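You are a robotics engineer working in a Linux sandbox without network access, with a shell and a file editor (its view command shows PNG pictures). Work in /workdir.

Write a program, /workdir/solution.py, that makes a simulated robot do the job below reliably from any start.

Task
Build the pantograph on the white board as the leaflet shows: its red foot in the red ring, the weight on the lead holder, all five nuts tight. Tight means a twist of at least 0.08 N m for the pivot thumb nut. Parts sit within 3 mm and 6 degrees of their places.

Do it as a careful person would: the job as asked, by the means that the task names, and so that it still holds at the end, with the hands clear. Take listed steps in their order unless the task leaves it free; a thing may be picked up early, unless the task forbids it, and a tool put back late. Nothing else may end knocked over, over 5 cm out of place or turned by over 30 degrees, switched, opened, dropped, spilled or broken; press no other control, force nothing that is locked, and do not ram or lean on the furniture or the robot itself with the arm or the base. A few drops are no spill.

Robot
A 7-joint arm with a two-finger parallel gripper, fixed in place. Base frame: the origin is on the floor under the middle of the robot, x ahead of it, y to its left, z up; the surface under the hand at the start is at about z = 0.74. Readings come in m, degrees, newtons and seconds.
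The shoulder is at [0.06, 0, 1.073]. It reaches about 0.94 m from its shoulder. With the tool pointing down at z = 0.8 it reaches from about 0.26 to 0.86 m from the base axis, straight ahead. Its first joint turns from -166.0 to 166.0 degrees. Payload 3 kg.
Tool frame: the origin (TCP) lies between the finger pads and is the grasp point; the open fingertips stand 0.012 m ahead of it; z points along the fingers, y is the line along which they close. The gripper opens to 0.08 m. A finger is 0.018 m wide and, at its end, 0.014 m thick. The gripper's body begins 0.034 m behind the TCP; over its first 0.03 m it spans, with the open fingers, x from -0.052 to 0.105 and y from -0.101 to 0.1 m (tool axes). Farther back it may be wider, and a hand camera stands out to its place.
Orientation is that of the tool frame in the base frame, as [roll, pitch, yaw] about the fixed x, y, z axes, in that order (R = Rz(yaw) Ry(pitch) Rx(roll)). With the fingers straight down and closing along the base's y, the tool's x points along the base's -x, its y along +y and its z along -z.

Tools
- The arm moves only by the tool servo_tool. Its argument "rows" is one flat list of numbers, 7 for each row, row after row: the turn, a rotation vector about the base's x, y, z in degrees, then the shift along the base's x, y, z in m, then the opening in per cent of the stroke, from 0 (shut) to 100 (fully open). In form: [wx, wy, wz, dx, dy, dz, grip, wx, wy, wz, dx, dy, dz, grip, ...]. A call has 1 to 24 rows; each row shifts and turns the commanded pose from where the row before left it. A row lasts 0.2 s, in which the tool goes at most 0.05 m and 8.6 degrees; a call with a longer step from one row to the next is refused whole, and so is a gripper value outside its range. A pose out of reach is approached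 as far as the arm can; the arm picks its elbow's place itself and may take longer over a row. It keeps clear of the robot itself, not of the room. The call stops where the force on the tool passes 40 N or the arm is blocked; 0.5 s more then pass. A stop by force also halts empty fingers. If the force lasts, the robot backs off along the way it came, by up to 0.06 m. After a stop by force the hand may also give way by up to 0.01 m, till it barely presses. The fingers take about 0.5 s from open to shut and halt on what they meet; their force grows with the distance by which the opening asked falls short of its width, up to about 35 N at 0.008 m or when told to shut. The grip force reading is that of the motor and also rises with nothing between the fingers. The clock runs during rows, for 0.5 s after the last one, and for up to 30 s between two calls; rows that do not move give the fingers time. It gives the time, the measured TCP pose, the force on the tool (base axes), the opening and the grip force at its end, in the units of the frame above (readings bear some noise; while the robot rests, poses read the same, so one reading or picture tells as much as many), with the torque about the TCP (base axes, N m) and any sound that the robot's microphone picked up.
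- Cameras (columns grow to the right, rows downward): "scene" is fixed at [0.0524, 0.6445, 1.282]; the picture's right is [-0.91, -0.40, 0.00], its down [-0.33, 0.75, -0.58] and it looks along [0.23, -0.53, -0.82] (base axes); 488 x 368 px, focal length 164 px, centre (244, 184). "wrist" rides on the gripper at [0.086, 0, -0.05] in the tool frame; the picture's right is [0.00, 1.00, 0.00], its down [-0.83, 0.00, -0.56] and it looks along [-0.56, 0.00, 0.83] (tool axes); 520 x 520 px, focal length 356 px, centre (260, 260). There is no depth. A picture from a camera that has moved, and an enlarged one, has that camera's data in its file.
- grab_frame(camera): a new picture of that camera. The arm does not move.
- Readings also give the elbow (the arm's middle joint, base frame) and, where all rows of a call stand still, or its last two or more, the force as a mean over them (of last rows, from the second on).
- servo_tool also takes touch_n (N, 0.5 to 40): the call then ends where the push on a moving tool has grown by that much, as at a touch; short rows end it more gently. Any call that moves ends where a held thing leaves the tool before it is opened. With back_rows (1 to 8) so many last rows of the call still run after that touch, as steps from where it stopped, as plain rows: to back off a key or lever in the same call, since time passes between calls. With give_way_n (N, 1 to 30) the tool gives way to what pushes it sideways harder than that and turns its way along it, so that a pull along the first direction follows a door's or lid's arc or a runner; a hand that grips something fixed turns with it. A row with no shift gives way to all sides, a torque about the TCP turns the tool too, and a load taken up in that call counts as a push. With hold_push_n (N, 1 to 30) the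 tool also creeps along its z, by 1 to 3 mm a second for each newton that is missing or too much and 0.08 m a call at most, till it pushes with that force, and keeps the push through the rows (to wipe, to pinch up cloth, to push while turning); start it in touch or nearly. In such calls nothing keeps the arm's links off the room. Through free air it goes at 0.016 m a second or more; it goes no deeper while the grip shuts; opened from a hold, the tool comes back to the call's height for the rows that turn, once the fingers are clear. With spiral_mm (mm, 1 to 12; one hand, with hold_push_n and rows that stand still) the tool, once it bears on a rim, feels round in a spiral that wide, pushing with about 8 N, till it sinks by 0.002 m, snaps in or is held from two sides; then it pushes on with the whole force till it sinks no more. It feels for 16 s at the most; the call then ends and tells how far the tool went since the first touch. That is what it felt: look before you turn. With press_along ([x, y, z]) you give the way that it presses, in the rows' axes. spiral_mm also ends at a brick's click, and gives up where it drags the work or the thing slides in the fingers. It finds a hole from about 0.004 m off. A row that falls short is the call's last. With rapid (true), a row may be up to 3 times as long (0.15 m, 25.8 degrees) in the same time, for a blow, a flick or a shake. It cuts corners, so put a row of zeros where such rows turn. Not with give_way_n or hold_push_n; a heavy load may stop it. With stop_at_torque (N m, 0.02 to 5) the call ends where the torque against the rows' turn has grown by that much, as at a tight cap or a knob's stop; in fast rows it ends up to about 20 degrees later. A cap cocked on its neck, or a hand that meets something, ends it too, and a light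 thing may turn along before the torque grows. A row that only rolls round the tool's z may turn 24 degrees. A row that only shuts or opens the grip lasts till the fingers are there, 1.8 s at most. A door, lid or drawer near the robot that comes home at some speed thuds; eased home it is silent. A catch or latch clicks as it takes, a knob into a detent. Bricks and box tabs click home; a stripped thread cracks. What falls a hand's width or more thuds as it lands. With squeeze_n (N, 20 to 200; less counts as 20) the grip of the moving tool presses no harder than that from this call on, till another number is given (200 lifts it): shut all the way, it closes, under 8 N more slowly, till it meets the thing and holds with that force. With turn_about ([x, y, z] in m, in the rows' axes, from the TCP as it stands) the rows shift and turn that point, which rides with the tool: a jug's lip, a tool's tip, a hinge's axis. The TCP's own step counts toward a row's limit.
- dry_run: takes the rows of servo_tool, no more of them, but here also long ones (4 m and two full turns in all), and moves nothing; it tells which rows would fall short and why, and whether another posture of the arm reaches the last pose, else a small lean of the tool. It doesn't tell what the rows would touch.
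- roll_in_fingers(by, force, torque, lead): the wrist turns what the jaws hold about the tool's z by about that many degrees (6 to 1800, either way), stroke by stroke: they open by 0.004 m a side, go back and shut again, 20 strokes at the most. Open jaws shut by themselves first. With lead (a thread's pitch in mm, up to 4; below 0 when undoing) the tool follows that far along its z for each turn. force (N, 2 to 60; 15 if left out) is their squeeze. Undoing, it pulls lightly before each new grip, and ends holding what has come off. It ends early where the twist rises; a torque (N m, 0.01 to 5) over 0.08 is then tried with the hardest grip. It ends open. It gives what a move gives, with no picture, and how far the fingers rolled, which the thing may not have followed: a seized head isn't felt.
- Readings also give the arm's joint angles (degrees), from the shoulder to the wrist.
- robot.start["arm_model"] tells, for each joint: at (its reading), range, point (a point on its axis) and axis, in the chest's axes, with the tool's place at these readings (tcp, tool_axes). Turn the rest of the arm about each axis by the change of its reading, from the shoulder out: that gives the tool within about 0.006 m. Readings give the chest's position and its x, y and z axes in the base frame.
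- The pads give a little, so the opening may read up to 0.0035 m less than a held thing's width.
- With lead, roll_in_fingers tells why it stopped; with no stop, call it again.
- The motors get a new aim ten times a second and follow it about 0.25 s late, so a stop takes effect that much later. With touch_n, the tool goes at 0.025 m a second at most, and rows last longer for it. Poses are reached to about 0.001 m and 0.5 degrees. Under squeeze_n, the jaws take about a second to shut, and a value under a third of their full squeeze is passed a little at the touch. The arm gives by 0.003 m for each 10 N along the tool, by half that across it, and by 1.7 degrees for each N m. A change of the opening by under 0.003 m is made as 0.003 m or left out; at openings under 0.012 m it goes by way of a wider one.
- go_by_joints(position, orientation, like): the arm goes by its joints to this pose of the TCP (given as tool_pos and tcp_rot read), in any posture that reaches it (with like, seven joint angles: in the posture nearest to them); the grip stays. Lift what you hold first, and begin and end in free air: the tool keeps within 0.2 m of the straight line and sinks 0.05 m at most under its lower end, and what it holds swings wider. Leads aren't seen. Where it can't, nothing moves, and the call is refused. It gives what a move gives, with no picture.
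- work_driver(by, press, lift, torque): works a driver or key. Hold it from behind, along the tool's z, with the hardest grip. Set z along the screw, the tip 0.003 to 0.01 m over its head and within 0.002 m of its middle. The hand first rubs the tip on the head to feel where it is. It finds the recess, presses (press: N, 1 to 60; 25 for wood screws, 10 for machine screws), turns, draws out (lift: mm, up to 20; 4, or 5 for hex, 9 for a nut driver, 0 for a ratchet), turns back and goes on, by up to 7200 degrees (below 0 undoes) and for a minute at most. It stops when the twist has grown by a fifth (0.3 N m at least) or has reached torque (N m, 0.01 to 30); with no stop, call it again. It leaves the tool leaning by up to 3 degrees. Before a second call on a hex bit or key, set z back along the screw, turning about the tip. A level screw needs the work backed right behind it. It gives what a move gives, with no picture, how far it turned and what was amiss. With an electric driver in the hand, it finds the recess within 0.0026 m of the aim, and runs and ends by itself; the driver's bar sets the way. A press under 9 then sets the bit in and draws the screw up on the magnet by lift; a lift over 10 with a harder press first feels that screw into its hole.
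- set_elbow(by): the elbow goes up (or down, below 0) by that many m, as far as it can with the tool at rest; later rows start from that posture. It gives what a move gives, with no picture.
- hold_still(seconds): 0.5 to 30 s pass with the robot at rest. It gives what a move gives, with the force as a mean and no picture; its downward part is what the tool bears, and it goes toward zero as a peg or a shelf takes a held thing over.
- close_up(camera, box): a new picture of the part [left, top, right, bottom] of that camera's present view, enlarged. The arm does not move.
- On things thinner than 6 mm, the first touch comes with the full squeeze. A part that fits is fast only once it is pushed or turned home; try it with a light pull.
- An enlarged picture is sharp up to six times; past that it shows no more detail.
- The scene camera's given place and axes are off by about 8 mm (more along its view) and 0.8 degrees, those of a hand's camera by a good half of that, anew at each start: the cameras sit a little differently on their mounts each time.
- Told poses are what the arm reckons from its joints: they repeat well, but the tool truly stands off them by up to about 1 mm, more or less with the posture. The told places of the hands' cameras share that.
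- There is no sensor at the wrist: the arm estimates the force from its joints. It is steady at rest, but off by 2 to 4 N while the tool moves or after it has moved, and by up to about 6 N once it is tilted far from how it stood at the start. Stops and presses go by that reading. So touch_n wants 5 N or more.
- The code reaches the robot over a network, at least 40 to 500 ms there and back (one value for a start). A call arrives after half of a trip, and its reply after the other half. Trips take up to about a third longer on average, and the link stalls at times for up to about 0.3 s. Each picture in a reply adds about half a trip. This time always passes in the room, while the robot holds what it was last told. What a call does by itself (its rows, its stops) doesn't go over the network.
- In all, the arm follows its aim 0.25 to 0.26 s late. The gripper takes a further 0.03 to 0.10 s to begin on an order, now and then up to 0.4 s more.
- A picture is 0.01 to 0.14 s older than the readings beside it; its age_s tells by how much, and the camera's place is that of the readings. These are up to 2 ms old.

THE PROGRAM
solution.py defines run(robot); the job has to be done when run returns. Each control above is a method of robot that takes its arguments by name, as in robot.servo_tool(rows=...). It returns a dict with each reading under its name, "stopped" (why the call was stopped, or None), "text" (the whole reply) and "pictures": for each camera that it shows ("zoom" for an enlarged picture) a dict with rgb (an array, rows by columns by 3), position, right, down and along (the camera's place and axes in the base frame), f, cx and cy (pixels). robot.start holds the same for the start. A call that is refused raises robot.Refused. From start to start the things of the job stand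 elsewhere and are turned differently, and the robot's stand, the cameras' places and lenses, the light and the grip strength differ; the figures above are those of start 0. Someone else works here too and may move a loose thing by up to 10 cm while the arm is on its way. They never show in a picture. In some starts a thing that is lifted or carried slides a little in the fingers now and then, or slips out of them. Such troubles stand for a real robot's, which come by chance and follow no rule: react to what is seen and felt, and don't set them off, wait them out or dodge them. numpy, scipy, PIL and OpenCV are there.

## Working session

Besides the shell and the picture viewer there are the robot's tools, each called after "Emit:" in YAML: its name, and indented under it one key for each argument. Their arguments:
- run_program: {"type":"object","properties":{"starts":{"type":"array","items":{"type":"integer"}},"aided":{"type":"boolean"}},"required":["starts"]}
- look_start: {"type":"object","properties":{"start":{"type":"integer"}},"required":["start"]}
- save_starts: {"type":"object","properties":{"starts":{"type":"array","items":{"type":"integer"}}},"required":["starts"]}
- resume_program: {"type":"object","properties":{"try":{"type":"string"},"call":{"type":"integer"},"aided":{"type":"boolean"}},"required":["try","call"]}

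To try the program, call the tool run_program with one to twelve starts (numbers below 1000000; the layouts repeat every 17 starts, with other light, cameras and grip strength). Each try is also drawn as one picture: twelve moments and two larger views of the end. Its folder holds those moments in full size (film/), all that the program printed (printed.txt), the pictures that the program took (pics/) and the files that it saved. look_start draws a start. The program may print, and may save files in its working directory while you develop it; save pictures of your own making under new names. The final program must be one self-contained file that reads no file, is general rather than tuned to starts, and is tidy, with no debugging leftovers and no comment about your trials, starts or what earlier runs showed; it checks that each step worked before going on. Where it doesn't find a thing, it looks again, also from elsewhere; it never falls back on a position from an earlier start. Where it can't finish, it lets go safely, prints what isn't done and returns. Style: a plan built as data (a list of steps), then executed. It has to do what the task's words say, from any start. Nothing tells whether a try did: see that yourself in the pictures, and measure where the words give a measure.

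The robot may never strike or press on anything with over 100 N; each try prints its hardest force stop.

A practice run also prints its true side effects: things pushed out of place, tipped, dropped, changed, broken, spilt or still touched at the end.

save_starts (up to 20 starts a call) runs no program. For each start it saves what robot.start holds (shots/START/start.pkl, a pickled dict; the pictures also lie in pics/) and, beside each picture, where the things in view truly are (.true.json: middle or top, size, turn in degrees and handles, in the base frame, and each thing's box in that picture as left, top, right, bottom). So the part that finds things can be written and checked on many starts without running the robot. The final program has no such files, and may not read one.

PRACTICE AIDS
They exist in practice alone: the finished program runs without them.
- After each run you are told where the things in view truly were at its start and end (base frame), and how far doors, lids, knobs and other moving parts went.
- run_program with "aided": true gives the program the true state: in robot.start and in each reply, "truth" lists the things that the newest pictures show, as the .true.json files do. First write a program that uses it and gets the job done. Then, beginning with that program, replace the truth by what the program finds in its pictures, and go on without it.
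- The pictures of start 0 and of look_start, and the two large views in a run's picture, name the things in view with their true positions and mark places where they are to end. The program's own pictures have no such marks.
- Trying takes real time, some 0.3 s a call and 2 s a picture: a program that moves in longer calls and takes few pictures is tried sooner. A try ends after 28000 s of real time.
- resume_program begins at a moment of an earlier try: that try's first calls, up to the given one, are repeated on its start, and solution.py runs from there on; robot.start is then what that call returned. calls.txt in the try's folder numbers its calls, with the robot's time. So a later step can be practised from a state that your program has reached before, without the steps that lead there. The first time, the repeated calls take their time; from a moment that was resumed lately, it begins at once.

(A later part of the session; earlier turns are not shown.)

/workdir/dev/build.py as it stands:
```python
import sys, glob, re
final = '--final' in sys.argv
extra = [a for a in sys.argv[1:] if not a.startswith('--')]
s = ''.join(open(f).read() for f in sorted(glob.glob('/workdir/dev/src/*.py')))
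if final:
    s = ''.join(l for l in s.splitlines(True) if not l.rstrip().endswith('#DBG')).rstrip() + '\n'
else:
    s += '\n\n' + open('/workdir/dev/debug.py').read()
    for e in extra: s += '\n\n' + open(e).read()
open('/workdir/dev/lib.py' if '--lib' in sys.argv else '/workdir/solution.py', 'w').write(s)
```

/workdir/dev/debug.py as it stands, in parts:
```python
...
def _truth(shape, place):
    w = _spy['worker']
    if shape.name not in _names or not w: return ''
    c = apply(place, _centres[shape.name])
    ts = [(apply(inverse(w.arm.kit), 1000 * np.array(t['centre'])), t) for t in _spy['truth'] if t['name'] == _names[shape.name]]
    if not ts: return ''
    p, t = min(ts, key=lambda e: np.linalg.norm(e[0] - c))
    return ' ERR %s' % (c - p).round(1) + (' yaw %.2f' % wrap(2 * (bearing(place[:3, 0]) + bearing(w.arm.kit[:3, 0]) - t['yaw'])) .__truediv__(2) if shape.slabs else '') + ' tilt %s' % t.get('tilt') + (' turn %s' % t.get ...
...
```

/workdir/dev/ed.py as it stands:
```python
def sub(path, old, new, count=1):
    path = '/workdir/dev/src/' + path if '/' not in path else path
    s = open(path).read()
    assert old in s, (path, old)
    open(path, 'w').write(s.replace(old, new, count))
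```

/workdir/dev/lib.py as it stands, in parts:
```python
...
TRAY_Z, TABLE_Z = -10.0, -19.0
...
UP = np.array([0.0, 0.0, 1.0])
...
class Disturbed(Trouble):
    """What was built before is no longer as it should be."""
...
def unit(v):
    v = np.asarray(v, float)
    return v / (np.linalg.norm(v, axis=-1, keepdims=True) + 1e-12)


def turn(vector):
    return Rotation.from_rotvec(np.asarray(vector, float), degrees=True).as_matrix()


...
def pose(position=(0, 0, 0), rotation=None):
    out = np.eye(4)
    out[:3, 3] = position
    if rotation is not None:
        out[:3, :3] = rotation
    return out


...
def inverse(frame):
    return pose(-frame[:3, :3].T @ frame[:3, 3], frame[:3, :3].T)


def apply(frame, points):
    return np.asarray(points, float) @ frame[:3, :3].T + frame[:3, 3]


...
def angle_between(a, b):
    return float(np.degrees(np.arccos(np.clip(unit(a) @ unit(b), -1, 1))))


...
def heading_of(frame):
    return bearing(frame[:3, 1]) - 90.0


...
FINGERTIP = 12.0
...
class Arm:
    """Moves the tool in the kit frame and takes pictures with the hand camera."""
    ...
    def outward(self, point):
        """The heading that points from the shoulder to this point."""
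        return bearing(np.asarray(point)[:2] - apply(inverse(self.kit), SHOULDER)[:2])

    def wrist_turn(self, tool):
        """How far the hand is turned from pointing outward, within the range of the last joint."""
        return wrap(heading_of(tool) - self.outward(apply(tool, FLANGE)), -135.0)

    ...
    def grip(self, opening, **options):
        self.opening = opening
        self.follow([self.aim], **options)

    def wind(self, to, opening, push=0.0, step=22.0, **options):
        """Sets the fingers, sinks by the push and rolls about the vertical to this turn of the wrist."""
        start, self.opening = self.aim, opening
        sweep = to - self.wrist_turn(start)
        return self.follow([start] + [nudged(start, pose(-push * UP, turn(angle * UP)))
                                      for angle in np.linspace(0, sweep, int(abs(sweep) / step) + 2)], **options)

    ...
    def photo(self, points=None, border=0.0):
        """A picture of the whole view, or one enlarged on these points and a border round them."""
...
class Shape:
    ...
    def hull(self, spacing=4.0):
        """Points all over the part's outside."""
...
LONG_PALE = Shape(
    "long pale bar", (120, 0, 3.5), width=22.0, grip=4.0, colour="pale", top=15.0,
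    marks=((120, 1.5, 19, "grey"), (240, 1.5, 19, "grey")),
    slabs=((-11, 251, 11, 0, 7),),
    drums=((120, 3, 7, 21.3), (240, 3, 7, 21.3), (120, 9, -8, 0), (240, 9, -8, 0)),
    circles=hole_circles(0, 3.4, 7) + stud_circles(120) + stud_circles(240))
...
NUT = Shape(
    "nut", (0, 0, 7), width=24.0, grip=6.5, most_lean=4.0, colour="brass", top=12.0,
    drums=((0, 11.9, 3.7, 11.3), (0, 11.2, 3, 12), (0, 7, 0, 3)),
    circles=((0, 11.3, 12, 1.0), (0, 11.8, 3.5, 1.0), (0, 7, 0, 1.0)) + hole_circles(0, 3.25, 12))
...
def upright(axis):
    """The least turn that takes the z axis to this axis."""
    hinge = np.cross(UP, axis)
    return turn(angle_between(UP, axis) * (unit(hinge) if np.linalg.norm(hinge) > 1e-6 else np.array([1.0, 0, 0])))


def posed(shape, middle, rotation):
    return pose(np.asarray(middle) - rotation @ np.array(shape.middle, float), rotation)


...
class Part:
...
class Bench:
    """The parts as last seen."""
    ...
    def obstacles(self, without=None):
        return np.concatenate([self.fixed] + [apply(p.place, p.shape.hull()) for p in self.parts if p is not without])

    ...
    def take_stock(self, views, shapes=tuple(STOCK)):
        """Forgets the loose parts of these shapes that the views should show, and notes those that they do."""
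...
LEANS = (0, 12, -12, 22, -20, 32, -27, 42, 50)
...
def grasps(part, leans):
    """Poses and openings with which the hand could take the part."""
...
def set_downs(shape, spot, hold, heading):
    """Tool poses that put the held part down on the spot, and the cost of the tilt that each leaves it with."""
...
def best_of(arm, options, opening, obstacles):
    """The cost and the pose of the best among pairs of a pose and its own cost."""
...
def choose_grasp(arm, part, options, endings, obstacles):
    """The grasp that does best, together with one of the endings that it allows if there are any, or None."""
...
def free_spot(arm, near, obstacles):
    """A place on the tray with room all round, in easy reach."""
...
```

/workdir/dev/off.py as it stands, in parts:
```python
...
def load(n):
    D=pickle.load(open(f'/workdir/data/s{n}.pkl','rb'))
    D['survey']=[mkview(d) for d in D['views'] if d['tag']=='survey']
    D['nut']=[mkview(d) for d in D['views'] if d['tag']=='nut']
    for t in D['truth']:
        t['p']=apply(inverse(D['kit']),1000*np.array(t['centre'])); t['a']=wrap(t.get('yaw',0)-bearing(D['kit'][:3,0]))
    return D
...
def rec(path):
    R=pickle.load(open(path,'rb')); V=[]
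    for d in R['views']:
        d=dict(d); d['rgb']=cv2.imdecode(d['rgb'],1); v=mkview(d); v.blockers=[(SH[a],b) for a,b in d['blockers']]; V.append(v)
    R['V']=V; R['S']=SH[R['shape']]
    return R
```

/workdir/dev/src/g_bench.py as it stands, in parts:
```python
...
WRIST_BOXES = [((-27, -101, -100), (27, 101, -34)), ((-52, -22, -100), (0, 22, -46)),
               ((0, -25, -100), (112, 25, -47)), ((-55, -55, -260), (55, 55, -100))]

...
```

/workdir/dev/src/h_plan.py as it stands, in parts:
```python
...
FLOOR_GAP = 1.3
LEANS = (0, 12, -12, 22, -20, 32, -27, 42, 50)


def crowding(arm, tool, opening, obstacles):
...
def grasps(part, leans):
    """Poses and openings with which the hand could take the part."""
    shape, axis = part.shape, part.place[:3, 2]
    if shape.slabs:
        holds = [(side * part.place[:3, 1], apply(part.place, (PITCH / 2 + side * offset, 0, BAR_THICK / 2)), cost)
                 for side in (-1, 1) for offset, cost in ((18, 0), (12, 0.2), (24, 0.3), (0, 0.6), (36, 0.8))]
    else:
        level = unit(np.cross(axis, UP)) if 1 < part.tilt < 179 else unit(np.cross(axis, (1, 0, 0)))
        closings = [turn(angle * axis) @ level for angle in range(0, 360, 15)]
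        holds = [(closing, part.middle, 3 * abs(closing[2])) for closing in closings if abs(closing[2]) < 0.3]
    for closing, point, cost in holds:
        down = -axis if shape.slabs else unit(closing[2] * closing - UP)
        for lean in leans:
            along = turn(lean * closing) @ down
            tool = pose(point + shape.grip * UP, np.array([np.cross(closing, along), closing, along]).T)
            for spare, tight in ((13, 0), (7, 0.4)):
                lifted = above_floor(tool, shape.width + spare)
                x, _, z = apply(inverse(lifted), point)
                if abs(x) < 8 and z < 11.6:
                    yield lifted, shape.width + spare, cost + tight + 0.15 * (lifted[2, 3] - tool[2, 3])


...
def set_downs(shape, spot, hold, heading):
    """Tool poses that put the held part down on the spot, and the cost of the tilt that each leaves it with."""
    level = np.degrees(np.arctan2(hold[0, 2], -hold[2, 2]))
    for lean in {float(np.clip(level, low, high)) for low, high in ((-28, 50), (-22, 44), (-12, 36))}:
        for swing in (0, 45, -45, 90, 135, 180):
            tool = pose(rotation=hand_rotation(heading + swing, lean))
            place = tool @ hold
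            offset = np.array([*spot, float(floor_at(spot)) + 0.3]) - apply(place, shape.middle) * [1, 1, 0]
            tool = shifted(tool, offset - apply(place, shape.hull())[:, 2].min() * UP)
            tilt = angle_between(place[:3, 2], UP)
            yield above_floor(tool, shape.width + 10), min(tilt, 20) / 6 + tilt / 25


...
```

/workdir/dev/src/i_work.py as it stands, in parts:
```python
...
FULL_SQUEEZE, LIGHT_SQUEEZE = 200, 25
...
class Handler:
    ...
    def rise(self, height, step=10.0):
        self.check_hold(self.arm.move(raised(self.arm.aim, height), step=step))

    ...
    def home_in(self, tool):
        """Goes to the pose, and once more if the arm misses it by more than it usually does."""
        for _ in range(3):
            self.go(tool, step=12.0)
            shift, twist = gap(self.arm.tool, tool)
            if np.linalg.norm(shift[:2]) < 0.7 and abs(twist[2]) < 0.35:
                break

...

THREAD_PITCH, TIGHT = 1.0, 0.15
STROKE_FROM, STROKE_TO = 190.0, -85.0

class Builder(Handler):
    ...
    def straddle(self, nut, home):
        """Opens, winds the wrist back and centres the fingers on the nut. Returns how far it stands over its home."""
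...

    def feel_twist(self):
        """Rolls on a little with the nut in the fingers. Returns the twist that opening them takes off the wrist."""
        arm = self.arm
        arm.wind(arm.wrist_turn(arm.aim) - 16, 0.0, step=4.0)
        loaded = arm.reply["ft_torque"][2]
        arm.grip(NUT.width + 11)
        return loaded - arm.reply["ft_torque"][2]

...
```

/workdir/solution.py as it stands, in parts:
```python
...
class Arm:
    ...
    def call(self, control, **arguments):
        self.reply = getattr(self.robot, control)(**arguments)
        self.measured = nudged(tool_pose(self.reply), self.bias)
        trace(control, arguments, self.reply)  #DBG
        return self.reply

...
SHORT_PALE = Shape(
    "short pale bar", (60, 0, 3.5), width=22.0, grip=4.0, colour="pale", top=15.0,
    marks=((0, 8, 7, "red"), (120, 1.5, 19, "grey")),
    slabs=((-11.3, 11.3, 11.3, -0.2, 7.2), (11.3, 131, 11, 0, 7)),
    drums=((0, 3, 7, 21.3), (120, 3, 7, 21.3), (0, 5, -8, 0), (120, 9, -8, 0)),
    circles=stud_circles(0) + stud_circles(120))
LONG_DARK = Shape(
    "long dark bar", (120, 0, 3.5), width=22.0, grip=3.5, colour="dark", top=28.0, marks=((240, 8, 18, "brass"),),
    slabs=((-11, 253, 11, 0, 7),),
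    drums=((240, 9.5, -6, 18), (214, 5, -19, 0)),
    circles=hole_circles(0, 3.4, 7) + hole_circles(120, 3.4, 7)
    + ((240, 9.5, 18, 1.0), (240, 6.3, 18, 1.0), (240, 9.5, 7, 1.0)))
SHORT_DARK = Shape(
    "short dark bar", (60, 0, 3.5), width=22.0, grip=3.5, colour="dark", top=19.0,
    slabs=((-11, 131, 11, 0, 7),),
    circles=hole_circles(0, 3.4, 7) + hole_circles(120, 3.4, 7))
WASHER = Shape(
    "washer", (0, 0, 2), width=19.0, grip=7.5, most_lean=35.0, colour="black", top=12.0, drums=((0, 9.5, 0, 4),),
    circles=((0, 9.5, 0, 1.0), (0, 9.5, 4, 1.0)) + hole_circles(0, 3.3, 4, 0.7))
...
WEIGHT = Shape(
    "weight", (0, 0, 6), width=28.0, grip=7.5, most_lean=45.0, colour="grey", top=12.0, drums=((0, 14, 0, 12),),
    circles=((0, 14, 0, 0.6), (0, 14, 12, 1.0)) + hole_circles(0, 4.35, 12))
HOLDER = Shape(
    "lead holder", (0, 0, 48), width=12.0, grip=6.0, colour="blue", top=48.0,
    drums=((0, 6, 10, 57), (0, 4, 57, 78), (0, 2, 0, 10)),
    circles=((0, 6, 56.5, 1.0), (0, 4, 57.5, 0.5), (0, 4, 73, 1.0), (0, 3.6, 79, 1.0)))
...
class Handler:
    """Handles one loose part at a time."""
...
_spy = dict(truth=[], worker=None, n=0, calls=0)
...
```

```bash
cd /workdir && cp -r dev/src tmp/src_025 && PYTHONPATH=dev python3 - <<'E'
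from ed import sub
sub('i_work.py', '''THREAD_PITCH, TIGHT = 1.0, 0.15
''', '''THREAD_PITCH, TIGHT = 1.0, 0.12
''')
old = open('dev/src/i_work.py').read()
a = old.index('    def feel_twist(self):'); b = old.index('        for _ in range(3):\n            arm.unscrew')
sub('i_work.py', old[a:b], '''    def turn_nut(self, to, step, push=0.0):
        """Grips the nut and rolls the wrist on to this turn. Returns whether the nut resisted on the way."""
        arm = self.arm
        stopped = arm.wind(to, 0.0, push, step, squeeze_n=LIGHT_SQUEEZE, stop_at_torque=TIGHT + step / 400)
        if abs(arm.width - NUT.width) > 4.5 or "torque" not in (stopped or "torque"):
            arm.grip(arm.width + 4)
            self.rise(30)
            raise Disturbed("the fingers lost the nut")
        return bool(stopped)

    def feels_tight(self):
        """Turns the nut on slowly, and tells whether it bore the twist twice in a row.

        The twist is what opening the fingers takes off the wrist. They roll only a little way past the stop,
        as pads that slide over the nut's corners turn it back.
        """
        arm, twists = self.arm, [0.0]
        for _ in range(4):
            if not self.turn_nut(arm.wrist_turn(arm.aim) - 60, 3.0):
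                break
            arm.wind(arm.wrist_turn(arm.aim) - 4, 0.0, step=2.0)
            loaded = arm.reply["ft_torque"][2]
            arm.grip(NUT.width + 11)
            twists.append(loaded - arm.reply["ft_torque"][2])
            print("twist", round(twists[-1], 2), "h", round(heading_of(arm.tool), 1), file=_log)  #DBG
            if min(twists[-2:]) > TIGHT:
                return True
            arm.wind(arm.wrist_turn(arm.aim) + 14, NUT.width + 11)
        return False

    def tighten(self, nut, home):
        """Runs the nut down its stud till it is felt to be tight. One that stays high up is taken off again."""
        arm, resisted = self.arm, False
        for stroke in range(24):
            height = self.straddle(nut, home)
            print("stroke", stroke, round(height, 2), file=_log)  #DBG
            firm = resisted and self.feels_tight()
            if firm and height < 2.4:
                report_tight(self, nut)  #DBG
                return self.rise(45)
            if firm or (stroke > 12 and height > 2.4):
                break
            resisted = self.turn_nut(STROKE_TO, 22.0, 0.8) or height < 1.5
''')
sub('h_plan.py', '''            tool = pose(point + shape.grip * UP, np.array([np.cross(closing, along), closing, along]).T)
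''', '''            axes = np.array([np.cross(closing, along), closing, along]).T
            overreach = max(0.0, FINGERTIP * np.sin(np.radians(lean)) - 9 * np.cos(np.radians(lean)))
            tool = pose(point + shape.grip * UP - overreach * unit(along * [1, 1, 0]), axes)
''')
sub('h_plan.py', '''((-28, 50), (-22, 44), (-12, 36))}:
        for swing in (0, 45, -45, 90, 135, 180):''', '''LEAN_RANGES}:
        for swing in (0, 45, -45, 90, -90, 135, 180, 225):''')
sub('h_plan.py', '''LEANS = (0, 12, -12, 22, -20, 32, -27, 42, 50)
''', '''LEANS = (0, 12, -12, 22, -20, 32, -27, 42, 50)
LEAN_RANGES = ((-38, 54), (-33, 50), (-28, 46), (-22, 42), (-12, 36))
''')
sub('h_plan.py', '''min(tilt, 20) / 6 + tilt / 25
''', '''min(tilt, 20) / 6 + tilt / 25 + 3 * (tilt > 60) + max(0, tilt - 92) / 2
''')
sub('g_bench.py', '''((0, -25, -100), (112, 25, -47)), ((-55, -55, -260), (55, 55, -100))]''',
 '''((0, -25, -100), (98, 25, -48)), ((0, -25, -100), (113, 25, -58)), ((-55, -55, -260), (55, 55, -100))]''')
E
cat >> dev/debug.py <<'E'
def report_tight(w, nut):
    w.arm.photo(nut.middle, 20)
    print('TIGHT' + _truth(NUT, nut.place), file=_log)
E
python3 dev/build.py --lib && cat dev/off.py && ls tmp | head -80
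```

```text
import sys; sys.path.insert(0,'/workdir/dev')
from lib import *
def mkview(d):
    v=View(dict(rgb=d['rgb'],f=d['f'],cx=d['c'][0]+.5,cy=d['c'][1]+.5,position=[0,0,0],right=[1,0,0],down=[0,1,0],along=[0,0,1]),d['camera'],d['tool']); v.opening=d['opening']; return v
def load(n):
    D=pickle.load(open(f'/workdir/data/s{n}.pkl','rb'))
    D['survey']=[mkview(d) for d in D['views'] if d['tag']=='survey']
    D['nut']=[mkview(d) for d in D['views'] if d['tag']=='nut']
    for t in D['truth']:
        t['p']=apply(inverse(D['kit']),1000*np.array(t['centre'])); t['a']=wrap(t.get('yaw',0)-bearing(D['kit'][:3,0]))
    return D
def save(ims,cols,name='/workdir/tmp/a.png',scale=1):
    h=max(i.shape[0] for i in ims);w=max(i.shape[1] for i in ims);rows=(len(ims)+cols-1)//cols
    M=np.zeros((rows*h,cols*w,3),np.uint8)
    for k,i in enumerate(ims):
        if i.ndim==2: i=np.dstack([i]*3)
        M[k//cols*h:k//cols*h+i.shape[0],k%cols*w:k%cols*w+i.shape[1]]=np.clip(i,0,255)
    if scale!=1: M=cv2.resize(M,None,fx=scale,fy=scale,interpolation=cv2.INTER_AREA)
    cv2.imwrite(name,M[...,::-1])
SH={s.name:s for s in list(globals().values()) if isinstance(s,Shape)}
def rec(path):
    R=pickle.load(open(path,'rb')); V=[]
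    for d in R['views']:
        d=dict(d); d['rgb']=cv2.imdecode(d['rgb'],1); v=mkview(d); v.blockers=[(SH[a],b) for a,b in d['blockers']]; V.append(v)
    R['V']=V; R['S']=SH[R['shape']]
    return R
a.png
b.png
c.png
cal.py
cal1.pkl
g.py
geo.pkl
geo.py
grip.pkl
lay.py
layout.txt
m_s0.png
m_s1.png
m_w0.png
m_w1.png
mont.py
o.py
o0.txt
o1
o1.txt
o2
solution_020.py
src_018
src_020
src_025
state.py
strokes.py
t.py
t1.py
t10.py
t11.py
t12.py
t13.py
t2.py
t3.py
t4.py
t5.py
t6.py
t7.py
v.png
v1.png
x1.npy
```

```bash
cd /workdir && PYTHONPATH=dev python3 - <<'E'
from ed import sub
sub('i_work.py', '''    def turn_nut(self, to, step, push=0.0):''', '''    def turn_nut(self, to, step, torque, push=0.0):''')
sub('i_work.py', '''stop_at_torque=TIGHT + step / 400)''', '''stop_at_torque=torque)''')
sub('i_work.py', '''arm.wrist_turn(arm.aim) - 60, 3.0):''', '''arm.wrist_turn(arm.aim) - 60, 3.0, TIGHT + 0.01):''')
sub('i_work.py', '''self.turn_nut(STROKE_TO, 22.0, 0.8) or''', '''self.turn_nut(STROKE_TO, 22.0, TIGHT + 0.04, 0.8) or''')
E
python3 dev/build.py --lib; cat tmp/t13.py | head -40; grep -v '^   #' runs/025_start40/trace.txt | cut -c1-150 | sed -n 8,22p
```

```text
import sys,glob,time; sys.path.insert(0,'/workdir/dev')
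from off import *
DOUBT={'before grasp':((4,4,0),[2,2,.3,.2,.2,1]),'seat':((7,7,0),[4,4,.4,.3,.3,.1])}
for run in sys.argv[1:]:
  for f in sorted(glob.glob(f'/workdir/runs/{run}/r*.pkl')):
    R=rec(f); S=R['S']; t=time.time()
    if R['tag'] in DOUBT: pl,fit=locate_near(R['V'],S,R['before'],*DOUBT[R['tag']])
    elif R['tag']=='seated':
        if S.slabs: pl,fit=locate_near(R['V'],S,R['before'],(3,3,3),[2,2,3,.5,2,1],(-1,0,1))
        else:
            g=R['before'] if S is not NUT else flat_pose(R['V'][0].tool[:2,3],R['before'][2,3])
            pl,fit=locate_near(R['V'],S,raised(g,2),(1,1,5),[.7,.7,4,.5,.5,1])
    else: continue
    d=pl[:3,3]-R['place'][:3,3]
    if abs(fit-R['fit'])>0.05 or np.abs(d).max()>0.5 or R['tag']=='seated' and S.slabs: print(f[-11:-4],R['tag'],S.name,'%.2f -> %.2f'%(R['fit'],fit),d.round(1),strays(S,pl,R['before'])[:,2].round(1),'%.1fs'%(time.time()-t))
003 in hand long pale bar fit 0.88 at [-250.9 -120.4   17.3] yaw 89.91 tilt 0.7 d [-0.68  0.64 -0.4 ] [0.02 0.53 0.18] ERR [-0.6 -0.2 -0.8] yaw -0.21 
004 seat post fit 0.88 at [-155.5  -74.9    0.1] yaw 0.00 tilt 0.2 d [-0.49  0.14  0.06] [-0.13 -0.11 -0.  ]
005 in hand long pale bar fit 0.89 at [-155.8  -75.    30.9] yaw 49.89 tilt 0.2 d [0.25 0.05 0.37] [-0.03 -0.27 -0.03] ERR [-0.9 -0.4 -0.3] yaw -0.23 
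hover miss [ 0.25 -0.18 14.94] [ 0.07 -0.17  0.12]
lowered 0.3
006 in hand long pale bar fit 0.91 at [-155.5  -74.6    8.6] yaw 49.90 tilt 0.3 d [ 0.03 -0.01  0.72] [ 0.02 -0.24 -0.  ] ERR [-0.5 -0.1  0.6] yaw -0.
007 seated long pale bar fit 0.77 at [-155.8  -75.     8.7] yaw 49.78 tilt 0.0 d [-0.31  0.13  0.74] [-0.02 -0.02  0.01] ERR [-0.7 -0.6  0.1] yaw -0.3
STEP nut tight on the post
008 inspect nut fit 0.88 at [ 279.3 -190.9   -7.8] yaw 0.00 tilt 180.0 ERR [-0.6 -0.2 -0.9] tilt 180 turn -28.0
009 before grasp nut fit 0.94 at [ 278.9 -191.5   -7.5] yaw 0.00 tilt 179.9 d [-0.41  0.63 -0.3 ] [-0.08 -0.05 -0.  ] ERR [-1.  -0.9 -0.6] tilt 180 tu
010 in hand nut fit 0.79 at [ 277.6 -190.4   11.1] yaw -105.03 tilt 179.3 d [-0.36  0.65 -0.67] [ 0.11  0.62 -0.  ] ERR [-0.9  0.2 -0.1] tilt 180 turn
011 inspect nut fit 0.85 at [-259.5   47.7    2.1] yaw 0.00 tilt 180.0 ERR [-0.  -0.9 -0. ] tilt 180 turn 132.0
012 before grasp nut fit 0.92 at [-258.6   48.1    2.1] yaw -0.00 tilt 179.9 d [ 0.85 -0.45  0.01] [-0.04 -0.09  0.  ] ERR [ 0.8 -0.4 -0. ] tilt 180 t
013 in hand nut fit 0.83 at [-259.1   47.6   20.5] yaw 60.17 tilt 179.1 d [-0.01  0.55 -0.29] [-0.04  0.86  0.  ] ERR [ 1.  -0.2 -0.6] tilt 180 turn 1
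014 inspect nut fit 0.88 at [-256.6   69.3    1.1] yaw 0.00 tilt 180.0 ERR [-0.6  0.2 -1.1] tilt 180 turn -7.0
```

```bash
cd /workdir && cat > tmp/t14.py <<'E'
import sys,time; sys.path.insert(0,'/workdir/dev')
from off import *
import pickle
for st,f in ((40,'runs/025_start40/r008.pkl'),(40,'runs/025_start40/r011.pkl')):
    R=rec(f)
    class Rb: start=pickle.load(open(f'shots/{st}/start.pkl','rb')) if os.path.exists(f'shots/{st}/start.pkl') else pickle.load(open(sorted(__import__('glob').glob('shots/*/start.pkl'))[0],'rb'))
    arm=Arm(Rb); arm.kit=R['kit']; b=Bench(); b.tone=R['tone']
    D=load(st); b.take_stock(D['survey'])
    part=Part(NUT,R['place']); b.parts=[p for p in b.parts if np.linalg.norm(p.middle-part.middle)>15 and p.shape is not LONG_PALE]
    for it in range(3):
        t=time.time(); obst=b.obstacles(); spot=free_spot(arm,part.middle,obst)
        endings=lambda hold: set_downs(NUT,spot,hold,arm.outward(spot))
        g=choose_grasp(arm,part,grasps(part,LEANS),endings,obst)
        if g is None: print('none'); break
        hold=inverse(g[0])@part.place
        c,tool=best_of(arm,endings(hold),32,obst)
        pl=tool@hold
        lean=lambda T: np.degrees(np.arctan2(T[2,0],-T[2,2]))
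        print('take lean %.0f open %d z %.1f middle in tool %s -> spot %s put lean %.0f tilt %.0f low %.1f  %.1fs'%(lean(g[0]),g[1],g[0][2,3],apply(hold,NUT.middle).round(1),spot,lean(tool),angle_between(pl[:3,2],UP),apply(pl,NUT.hull())[:,2].min(),time.time()-t))
        tilt=angle_between(pl[:3,2],UP)
        if tilt<60: break
        ax=unit(pl[:3,2]*[1,1,0]); part=Part(NUT,posed(NUT,np.r_[spot,TRAY_Z+11.5],upright(ax)))
E
python3 tmp/t14.py
```

```text
take lean 50 open 37 z -3.1 middle in tool [-6.8 -0.  10.1] -> spot [-285.  -20.] put lean -33 tilt 97 low -9.7  3.8s
take lean 22 open 37 z 8.0 middle in tool [-2.4 -0.   6. ] -> spot [-285.  -20.] put lean -12 tilt 56 low -9.7  3.6s
take lean 50 open 37 z 5.9 middle in tool [-6.1 -0.   9.5] -> spot [-285.   30.] put lean -33 tilt 97 low -9.7  6.8s
take lean 12 open 37 z 8.0 middle in tool [-1.4 -0.   6.4] -> spot [-285.   30.] put lean -22 tilt 56 low -9.7  3.6s
```

Emit:
save_starts:
  starts: [51,54,55,56,57,58,59,60,61,63,66,67]

```text
shots/51: start.pkl, pics/000_scene.true.json, pics/000_wrist.true.json
shots/54: start.pkl, pics/000_scene.true.json, pics/000_wrist.true.json
shots/55: start.pkl, pics/000_scene.true.json, pics/000_wrist.true.json
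shots/56: start.pkl, pics/000_scene.true.json, pics/000_wrist.true.json
shots/57: start.pkl, pics/000_scene.true.json, pics/000_wrist.true.json
shots/58: start.pkl, pics/000_scene.true.json, pics/000_wrist.true.json
shots/59: start.pkl, pics/000_scene.true.json, pics/000_wrist.true.json
shots/60: start.pkl, pics/000_scene.true.json, pics/000_wrist.true.json
shots/61: start.pkl, pics/000_scene.true.json, pics/000_wrist.true.json
shots/63: start.pkl, pics/000_scene.true.json, pics/000_wrist.true.json
shots/66: start.pkl, pics/000_scene.true.json, pics/000_wrist.true.json
shots/67: start.pkl, pics/000_scene.true.json, pics/000_wrist.true.json
```

```bash
cd /workdir && PYTHONPATH=dev python3 - <<'E'
from ed import sub
sub('h_plan.py', '3 * (tilt > 60)', '3 * (tilt > 45)')
E
python3 dev/build.py --lib; python3 tmp/t14.py; cat dev/build.py; cat dev/src/c_board.py
```

```text
take lean 50 open 37 z -3.1 middle in tool [-6.8 -0.  10.1] -> spot [-285.  -20.] put lean -33 tilt 97 low -9.7  3.2s
take lean 32 open 37 z 8.0 middle in tool [-3.4 -0.   5.5] -> spot [-285.  -20.] put lean -22 tilt 36 low -7.8  3.4s
take lean 50 open 37 z 5.9 middle in tool [-6.1 -0.   9.5] -> spot [-285.   30.] put lean -33 tilt 97 low -9.7  7.0s
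take lean -12 open 37 z 8.0 middle in tool [ 1.4 -0.   6.4] -> spot [-285.   30.] put lean 42 tilt 36 low -7.4  4.0s
import sys, glob, re
final = '--final' in sys.argv
extra = [a for a in sys.argv[1:] if not a.startswith('--')]
s = ''.join(open(f).read() for f in sorted(glob.glob('/workdir/dev/src/*.py')))
if final:
    s = ''.join(l for l in s.splitlines(True) if not l.rstrip().endswith('#DBG')).rstrip() + '\n'
else:
    s += '\n\n' + open('/workdir/dev/debug.py').read()
    for e in extra: s += '\n\n' + open(e).read()
open('/workdir/dev/lib.py' if '--lib' in sys.argv else '/workdir/solution.py', 'w').write(s)
# ---------------------------------------------------------------------------------------------
# Finding the board and calibrating the camera on its printed outline
# ---------------------------------------------------------------------------------------------

# Where the camera looks, its heading from straight out, and the hand's lean.
CALIBRATION_VIEWS = [((0, 0), 0, 25), ((110, 0), -85, 20), ((110, 0), 0, 0), ((-110, 0), 0, -10),
                     ((-90, 0), 90, 10), ((0, 0), 175, 25), ((70, 0), 175, 0)]


def outline_samples():
    """Points on the long printed lines, clear of crossings, post and drawing, and their directions."""
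    lines = []
    for a, b in ((POST, APEX), (APEX, LEAD), (RING, RIGHT), (RING, LEFT)):
        along = unit(b - a)
        for side in (-1, 1):
            lines.append((a + side * OUTLINE_HALF * np.array([-along[1], along[0]]), along, np.linalg.norm(b - a)))
    points, directions = [], []
    for start, along, length in lines:
        for s in np.arange(0, length, 4.0):
            p = start + s * along
            crossing = any(abs(along @ d) < 0.9 and abs(d[0] * (p - o)[1] - d[1] * (p - o)[0]) < 6
                           for o, d, _ in lines)
            joint = min(np.linalg.norm(p - j) for j in (LEFT, RIGHT, APEX)) < 25
            if not (crossing or joint or np.linalg.norm(p - POST) < 35 or np.linalg.norm(p - RING) < 55):
                points.append([*p, 0.0])
                directions.append([*along, 0.0])
    return np.array(points), np.array(directions)


def plane_grid(centre, half, z, step):
    xs = np.arange(centre[0] - half[0], centre[0] + half[0], step)
    ys = np.arange(centre[1] - half[1], centre[1] + half[1], step)
    x, y = np.meshgrid(xs, ys)
    return np.stack([x, y, np.broadcast_to(z, x.shape)], -1)


def match_outline(view):
    """The share of the outline that shows at its best place in this view, and that place."""
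    red = cv2.GaussianBlur(view.log[..., 0], (0, 0), 0.6)
    ridge = cv2.morphologyEx(red, cv2.MORPH_BLACKHAT, np.ones((7, 7), np.uint8))
    paper = cv2.dilate(cv2.GaussianBlur(view.log, (0, 0), 1.5), np.ones((5, 5), np.uint8))
    white = paper[..., 2].copy() - paper[..., 0] > -0.45
    lines = np.clip((ridge - 0.06) / 0.06, 0, 1) * white
    step, reach = 2.0, 110
    axis = view.camera[:3, 2]
    middle = view.eye - axis * view.eye[2] / axis[2]
    grid = plane_grid(middle, (500, 500), 0.0, step)
    flat = sample(cv2.dilate(lines.astype(np.float32), np.ones((2, 2), np.uint8)), view.project(grid))
    flat = cv2.dilate(flat * view.sees(grid), np.ones((3, 3), np.uint8))
    flat = cv2.GaussianBlur(flat, (0, 0), 1.0)
    points, directions = outline_samples()
    across = np.cross(UP, directions)
    best = (0.0, np.eye(4))
    for yaw in range(0, 360, 2):
        kernel = np.zeros((2 * reach + 1, 2 * reach + 1), np.float32)
        for offset, weight in ((0, 1.0), (-12, -0.5), (12, -0.5)):
            cells = np.round((points + offset * across) @ turn([0, 0, yaw]).T / step).astype(int) + reach
            np.add.at(kernel, (cells[:, 1], cells[:, 0]), weight / len(points))
        score = cv2.filter2D(flat, -1, kernel, borderType=cv2.BORDER_CONSTANT)
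        cell = np.unravel_index(score.argmax(), score.shape)
        if score[cell] > best[0]:
            best = (float(score[cell]), flat_pose(grid[cell], 0.0, yaw))
    return best


def image_normals(view, points, directions):
    pixels = view.project(points)
    along = unit(view.project(points + 0.1 * directions) - pixels)
    return pixels, along, np.stack([-along[:, 1], along[:, 0]], -1)


def peak_offsets(profiles, index):
    """Parabolic refinement of one peak in each row."""
    rows, index = np.arange(len(index)), index.clip(1, profiles.shape[1] - 2)
    before, at, after = (profiles[rows, index + k] for k in (-1, 0, 1))
    return index + np.clip(0.5 * (before - after) / np.minimum(before - 2 * at + after, -1e-9), -1, 1)


def find_lines(view, points, directions, reach):
    """For each point of the outline: whether a thin dark line is near it, where, and its normal."""
    pixels, along, normals = image_normals(view, points, directions)
    offsets = np.arange(-reach - 4, reach + 4.01, 0.25)
    across = pixels[:, None] + offsets[None, :, None] * normals[:, None]
    red = np.ascontiguousarray(view.log[..., 0])
    profiles = cv2.GaussianBlur(sum(sample(red, across + k * along[:, None]) for k in (-1, 0, 1)) / 3, (0, 1), 2.5)
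    before, at, after = profiles[:, :-32], profiles[:, 16:-16], profiles[:, 32:]
    depth = (before + after) / 2 - at
    index = depth.argmax(1)
    found = (np.minimum(before, after) - at)[np.arange(len(index)), index] > 0.05
    offset = offsets[16] + 0.25 * peak_offsets(depth, index)
    return found & view.sees(points, 8) & ~view.behind_blockers(points), pixels + offset[:, None] * normals, normals


def calibrate(arm, views, reaches, height_doubt=0.01):
    """Fits the board's pose and the camera's mounting error to the views. Returns the median miss."""
    points, directions = outline_samples()
    first_kit, first_correction = arm.kit, arm.correction
    prior = np.array([30, 30, height_doubt, 10] + ([8] * 3 + [1] * 3 if len(views) > 2 else [0.01] * 6))

    def place(x):
        arm.kit = first_kit @ flat_pose(x[:2], x[2], x[3])
        arm.correction = first_correction @ pose(x[4:7], turn(x[7:]))
        for view in views:
            view.camera = inverse(arm.kit) @ view.told @ arm.correction
            view.tool = inverse(arm.kit) @ view.told @ inverse(arm.mount)

    def misses(x, seen):
        place(x)
        return np.concatenate([((view.project(points[ok]) - pixels[ok]) * normals[ok]).sum(1)
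                               for view, (ok, pixels, normals) in zip(views, seen)] + [x / prior])

    x = np.zeros(10)
    for reach in reaches:
        place(x)
        seen = [find_lines(view, points, directions, reach) for view in views]
        fit = least_squares(misses, x, args=(seen,), loss="soft_l1", f_scale=0.4)
        x = fit.x
    place(x)
    if len(fit.fun) < 0.5 * sum(np.count_nonzero(~view.behind_blockers(points)) for view in views):
        return np.inf
    return float(np.median(np.abs(fit.fun)))


def follow_board(arm, view):
    """Sets the kit's frame anew on the outline in this view, should the board have slid. Tells whether it fits."""
    before = arm.kit
    if calibrate(arm, [view], (5, 3)) < 1.0:
        return True
    arm.kit = arm.kit @ match_outline(view)[1]
    if calibrate(arm, [view], (8, 5, 3)) < 1.0:
        return True
    arm.kit = before
    return False


def find_board(arm):
    """Looks round over the table till the printed outline shows, then calibrates on it."""
    first = arm.outward(arm.tool[:3, 3])
    arm.grip(80.0)
    for swing in (None, 0, 30, -30, 60, -60, 90, -90):
        if swing is not None:
            heading = float(np.clip(first + swing, -100, 100))
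            place = SHOULDER * [1, 1, 0] + 420 * towards(heading) + 370 * UP
            here = arm.aim
            arm.move(pose([*here[:2, 3], max(here[2, 3], 340)], here[:3, :3]), pose(place, hand_rotation(heading, 12)))
        view = arm.photo()
        score, place = match_outline(view)
        print("outline", swing, round(score, 2), file=_log)  #DBG
        if score > 0.45:
            unknown = arm.kit
            arm.kit = arm.kit @ place
            if calibrate(arm, [view], (8, 5, 3)) < 1.5:
                break
            arm.kit = unknown
    else:
        raise Trouble("the drawing board was not found")
    outward = arm.outward([0, 0])
    for distance in (230, 270):
        views, mounts = [], []
        for target, heading, lean in CALIBRATION_VIEWS:
            arm.move(arm.looking([*target, 0], distance + 2 * lean, outward + heading, lean))
            views.append(arm.photo())
            mounts.append(inverse(tool_pose(arm.reply)) @ views[-1].told)
            if len(views) == 1:
                calibrate(arm, views, (10, 5, 3))
        mounts = np.array(mounts)
        arm.mount = pose(mounts[:, :3, 3].mean(0), Rotation.from_matrix(mounts[:, :3, :3]).mean().as_matrix())
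        if calibrate(arm, views, (16, 8, 4), 3.0) < 0.6:
            break
    else:
        raise Trouble("the camera could not be calibrated on the board")
    print("calibrated", arm.kit[:3, 3].round(2), round(bearing(arm.kit[:3, 0]), 2), arm.camera_in_tool[:3, 3].round(2), turn_of(arm.correction[:3, :3]).round(2), file=_log)  #DBG
    arm.opening = 30.0
    for spot in ((0, 15), (-120, 60)):
        level = pose([*spot, FINGERTIP], hand_rotation(outward))
        arm.move(raised(level, 60), raised(level, 25))
        arm.photo()
        arm.move(raised(level, 7), step=5)
        touched = arm.move(raised(level, -7), step=0.7, touch_n=6)
        height = arm.tool[2, 3] - FINGERTIP
        arm.move(raised(level, 60))
        if touched and abs(height) < 6:
            arm.kit = raised(arm.kit, height)
            miss = calibrate(arm, views, (8, 4, 3))
            print("touched", round(miss, 3), arm.kit[:3, 3].round(2), round(bearing(arm.kit[:3, 0]), 2), arm.camera_in_tool[:3, 3].round(2), turn_of(arm.correction[:3, :3]).round(2), file=_log)  #DBG
            return
    raise Trouble("the board was not felt where it was seen")
```

```bash
cd /workdir && cat > dev/mkdrop.py <<'E'
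"""usage: mkdrop.py 51:LP1,SD1 58:W1,W3,N2,H1,G1 ...  -> tmp/x_drop.py (practice-only fault injection)"""
import sys, pickle
cfg = {}
for a in sys.argv[1:]:
    s, items = a.split(':')
    f = pickle.load(open(f'/workdir/shots/{s}/start.pkl', 'rb'))['pictures']['wrist']['f']
    assert round(f, 3) not in cfg
    cfg[round(f, 3)] = (int(s), [i for i in items.split(',') if i])
open('/workdir/tmp/x_drop.py', 'w').write('_CFG = %r\n' % cfg + '''
_code = {LONG_PALE: 'LP', SHORT_PALE: 'SP', LONG_DARK: 'LD', SHORT_DARK: 'SD', WASHER: 'W', NUT: 'N', HOLDER: 'H', WEIGHT: 'G'}
_drop = dict(rows=None, takes=Counter(), rng=None)
_take = Handler.take
def _take2(self, part, grasp, opening):
    seed, items = _CFG.get(round(self.arm.robot.start['pictures']['wrist']['f'], 3), (0, []))
    _drop['rng'] = _drop['rng'] or np.random.default_rng(seed)
    _drop['takes'][part.shape] += 1
    _drop['rows'] = int(_drop['rng'].integers(2, 20)) if _code[part.shape] + str(_drop['takes'][part.shape]) in items else None
    return _take(self, part, grasp, opening)
Handler.take = _take2
_follow = Arm.follow
def _follow2(self, poses, **options):
    w = _spy['worker']
    if _drop['rows'] is not None and w.held and self.opening == 0 and not options:
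        k = _drop['rows']
        if k < len(poses):
            _drop['rows'] = None
            k = min(k, 20)
            rows, way = [], [self.commanded] + [self.kit @ t for t in poses[:k + 2]]
            for i, (shift, twist) in enumerate(map(gap, way, way[1:])):
                rows += [*twist, *shift / 1000, 0.0 if i < k else (w.held.shape.width + 8) / 0.8]
            self.call("servo_tool", rows=[float(v) for v in rows])
            self.commanded = self.measured.copy()
            _follow(self, [self.aim])
            print('FORCED DROP', w.held.shape.name, self.tool[:3, 3].round(), file=_log); print('forced drop', w.held.shape.name, self.tool[:3, 3].round())
            return 'the held thing left the tool'
        _drop['rows'] -= len(poses)
    return _follow(self, poses, **options)
Arm.follow = _follow2
''')
print(cfg)
E
python3 dev/mkdrop.py 51:LP1,SD1 54:SP1,LD1 55:LD1,SD1 56:SD1,LP1,SP1 58:W1,W4,N3,N6,H1,G1 59:W2,N2,N5,H1,G1 60:W1,W3,N1,N4,H1,G1 66:W3,W5,N4,N6,H1,G1 57: 61: 63: 67: && python3 dev/build.py tmp/x_drop.py && python3 -c "import ast;ast.parse(open('solution.py').read())"
```

```text
Traceback (most recent call last):
  File "/workdir/dev/mkdrop.py", line 7, in <module>
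    assert round(f, 3) not in cfg
           ^^^^^^^^^^^^^^^^^^^^^^
AssertionError
```

```bash
cd /workdir && python3 - <<'E'
import pickle
for s in (51,54,55,56,57,58,59,60,61,63,66,67):
    S=pickle.load(open(f'shots/{s}/start.pkl','rb')); p=S['pictures']['wrist']; print(s,p['f'],p['position'],S['tool_pos'])
E
```

```text
51 356.5 [0.1657 0.4536 1.1005] [0.2517, 0.4535, 1.05]
54 356.5 [0.4252 0.0486 1.0617] [0.5116, 0.0488, 1.0115]
55 356.5 [0.2811 0.3166 1.1135] [0.3677, 0.3168, 1.0634]
56 356.5 [0.2429 0.453  1.1364] [0.329, 0.4529, 1.0859]
57 356.5 [0.4527 0.0608 1.1255] [0.5387, 0.0607, 1.0751]
58 356.5 [0.0346 0.4744 1.0589] [0.1208, 0.4745, 1.0087]
59 356.5 [ 0.4435 -0.0224  1.0875] [0.5295, -0.0223, 1.037]
60 356.5 [0.3343 0.2419 1.1446] [0.4204, 0.2421, 1.094]
61 356.5 [0.3985 0.0241 1.0487] [0.4843, 0.0239, 0.9982]
63 356.5 [-0.0479  0.3759  1.0711] [0.0381, 0.3757, 1.0208]
66 356.5 [0.3492 0.2141 1.1356] [0.4354, 0.214, 1.0852]
67 356.5 [ 0.2917 -0.0128  1.1139] [0.3778, -0.0129, 1.0633]
```

```bash
cd /workdir && python3 - <<'E'
s=open('dev/mkdrop.py').read()
s=s.replace("""['pictures']['wrist']['f']
    assert round(f, 3) not in cfg
    cfg[round(f, 3)] =""","""['tool_pos']
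    cfg[tuple(f)] =""")
s=s.replace("_CFG.get(round(self.arm.robot.start['pictures']['wrist']['f'], 3), (0, []))","_CFG[min(_CFG, key=lambda k: np.linalg.norm(np.subtract(k, self.arm.robot.start['tool_pos'])))]")
s=s.replace("print(cfg)","")
open('dev/mkdrop.py','w').write(s)
E
python3 dev/mkdrop.py 51:LP1,SD1 54:SP1,LD1 55:LD1,SD1 56:SD1,LP1,SP1 58:W1,W4,N3,N6,H1,G1 59:W2,N2,N5,H1,G1 60:W1,W3,N1,N4,H1,G1 66:W3,W5,N4,N6,H1,G1 57: 61: 63: 67: && python3 dev/build.py tmp/x_drop.py && python3 -c "import ast;ast.parse(open('solution.py').read())"; python3 -m pyflakes solution.py 2>/dev/null | head
```

```text
(no output)
```

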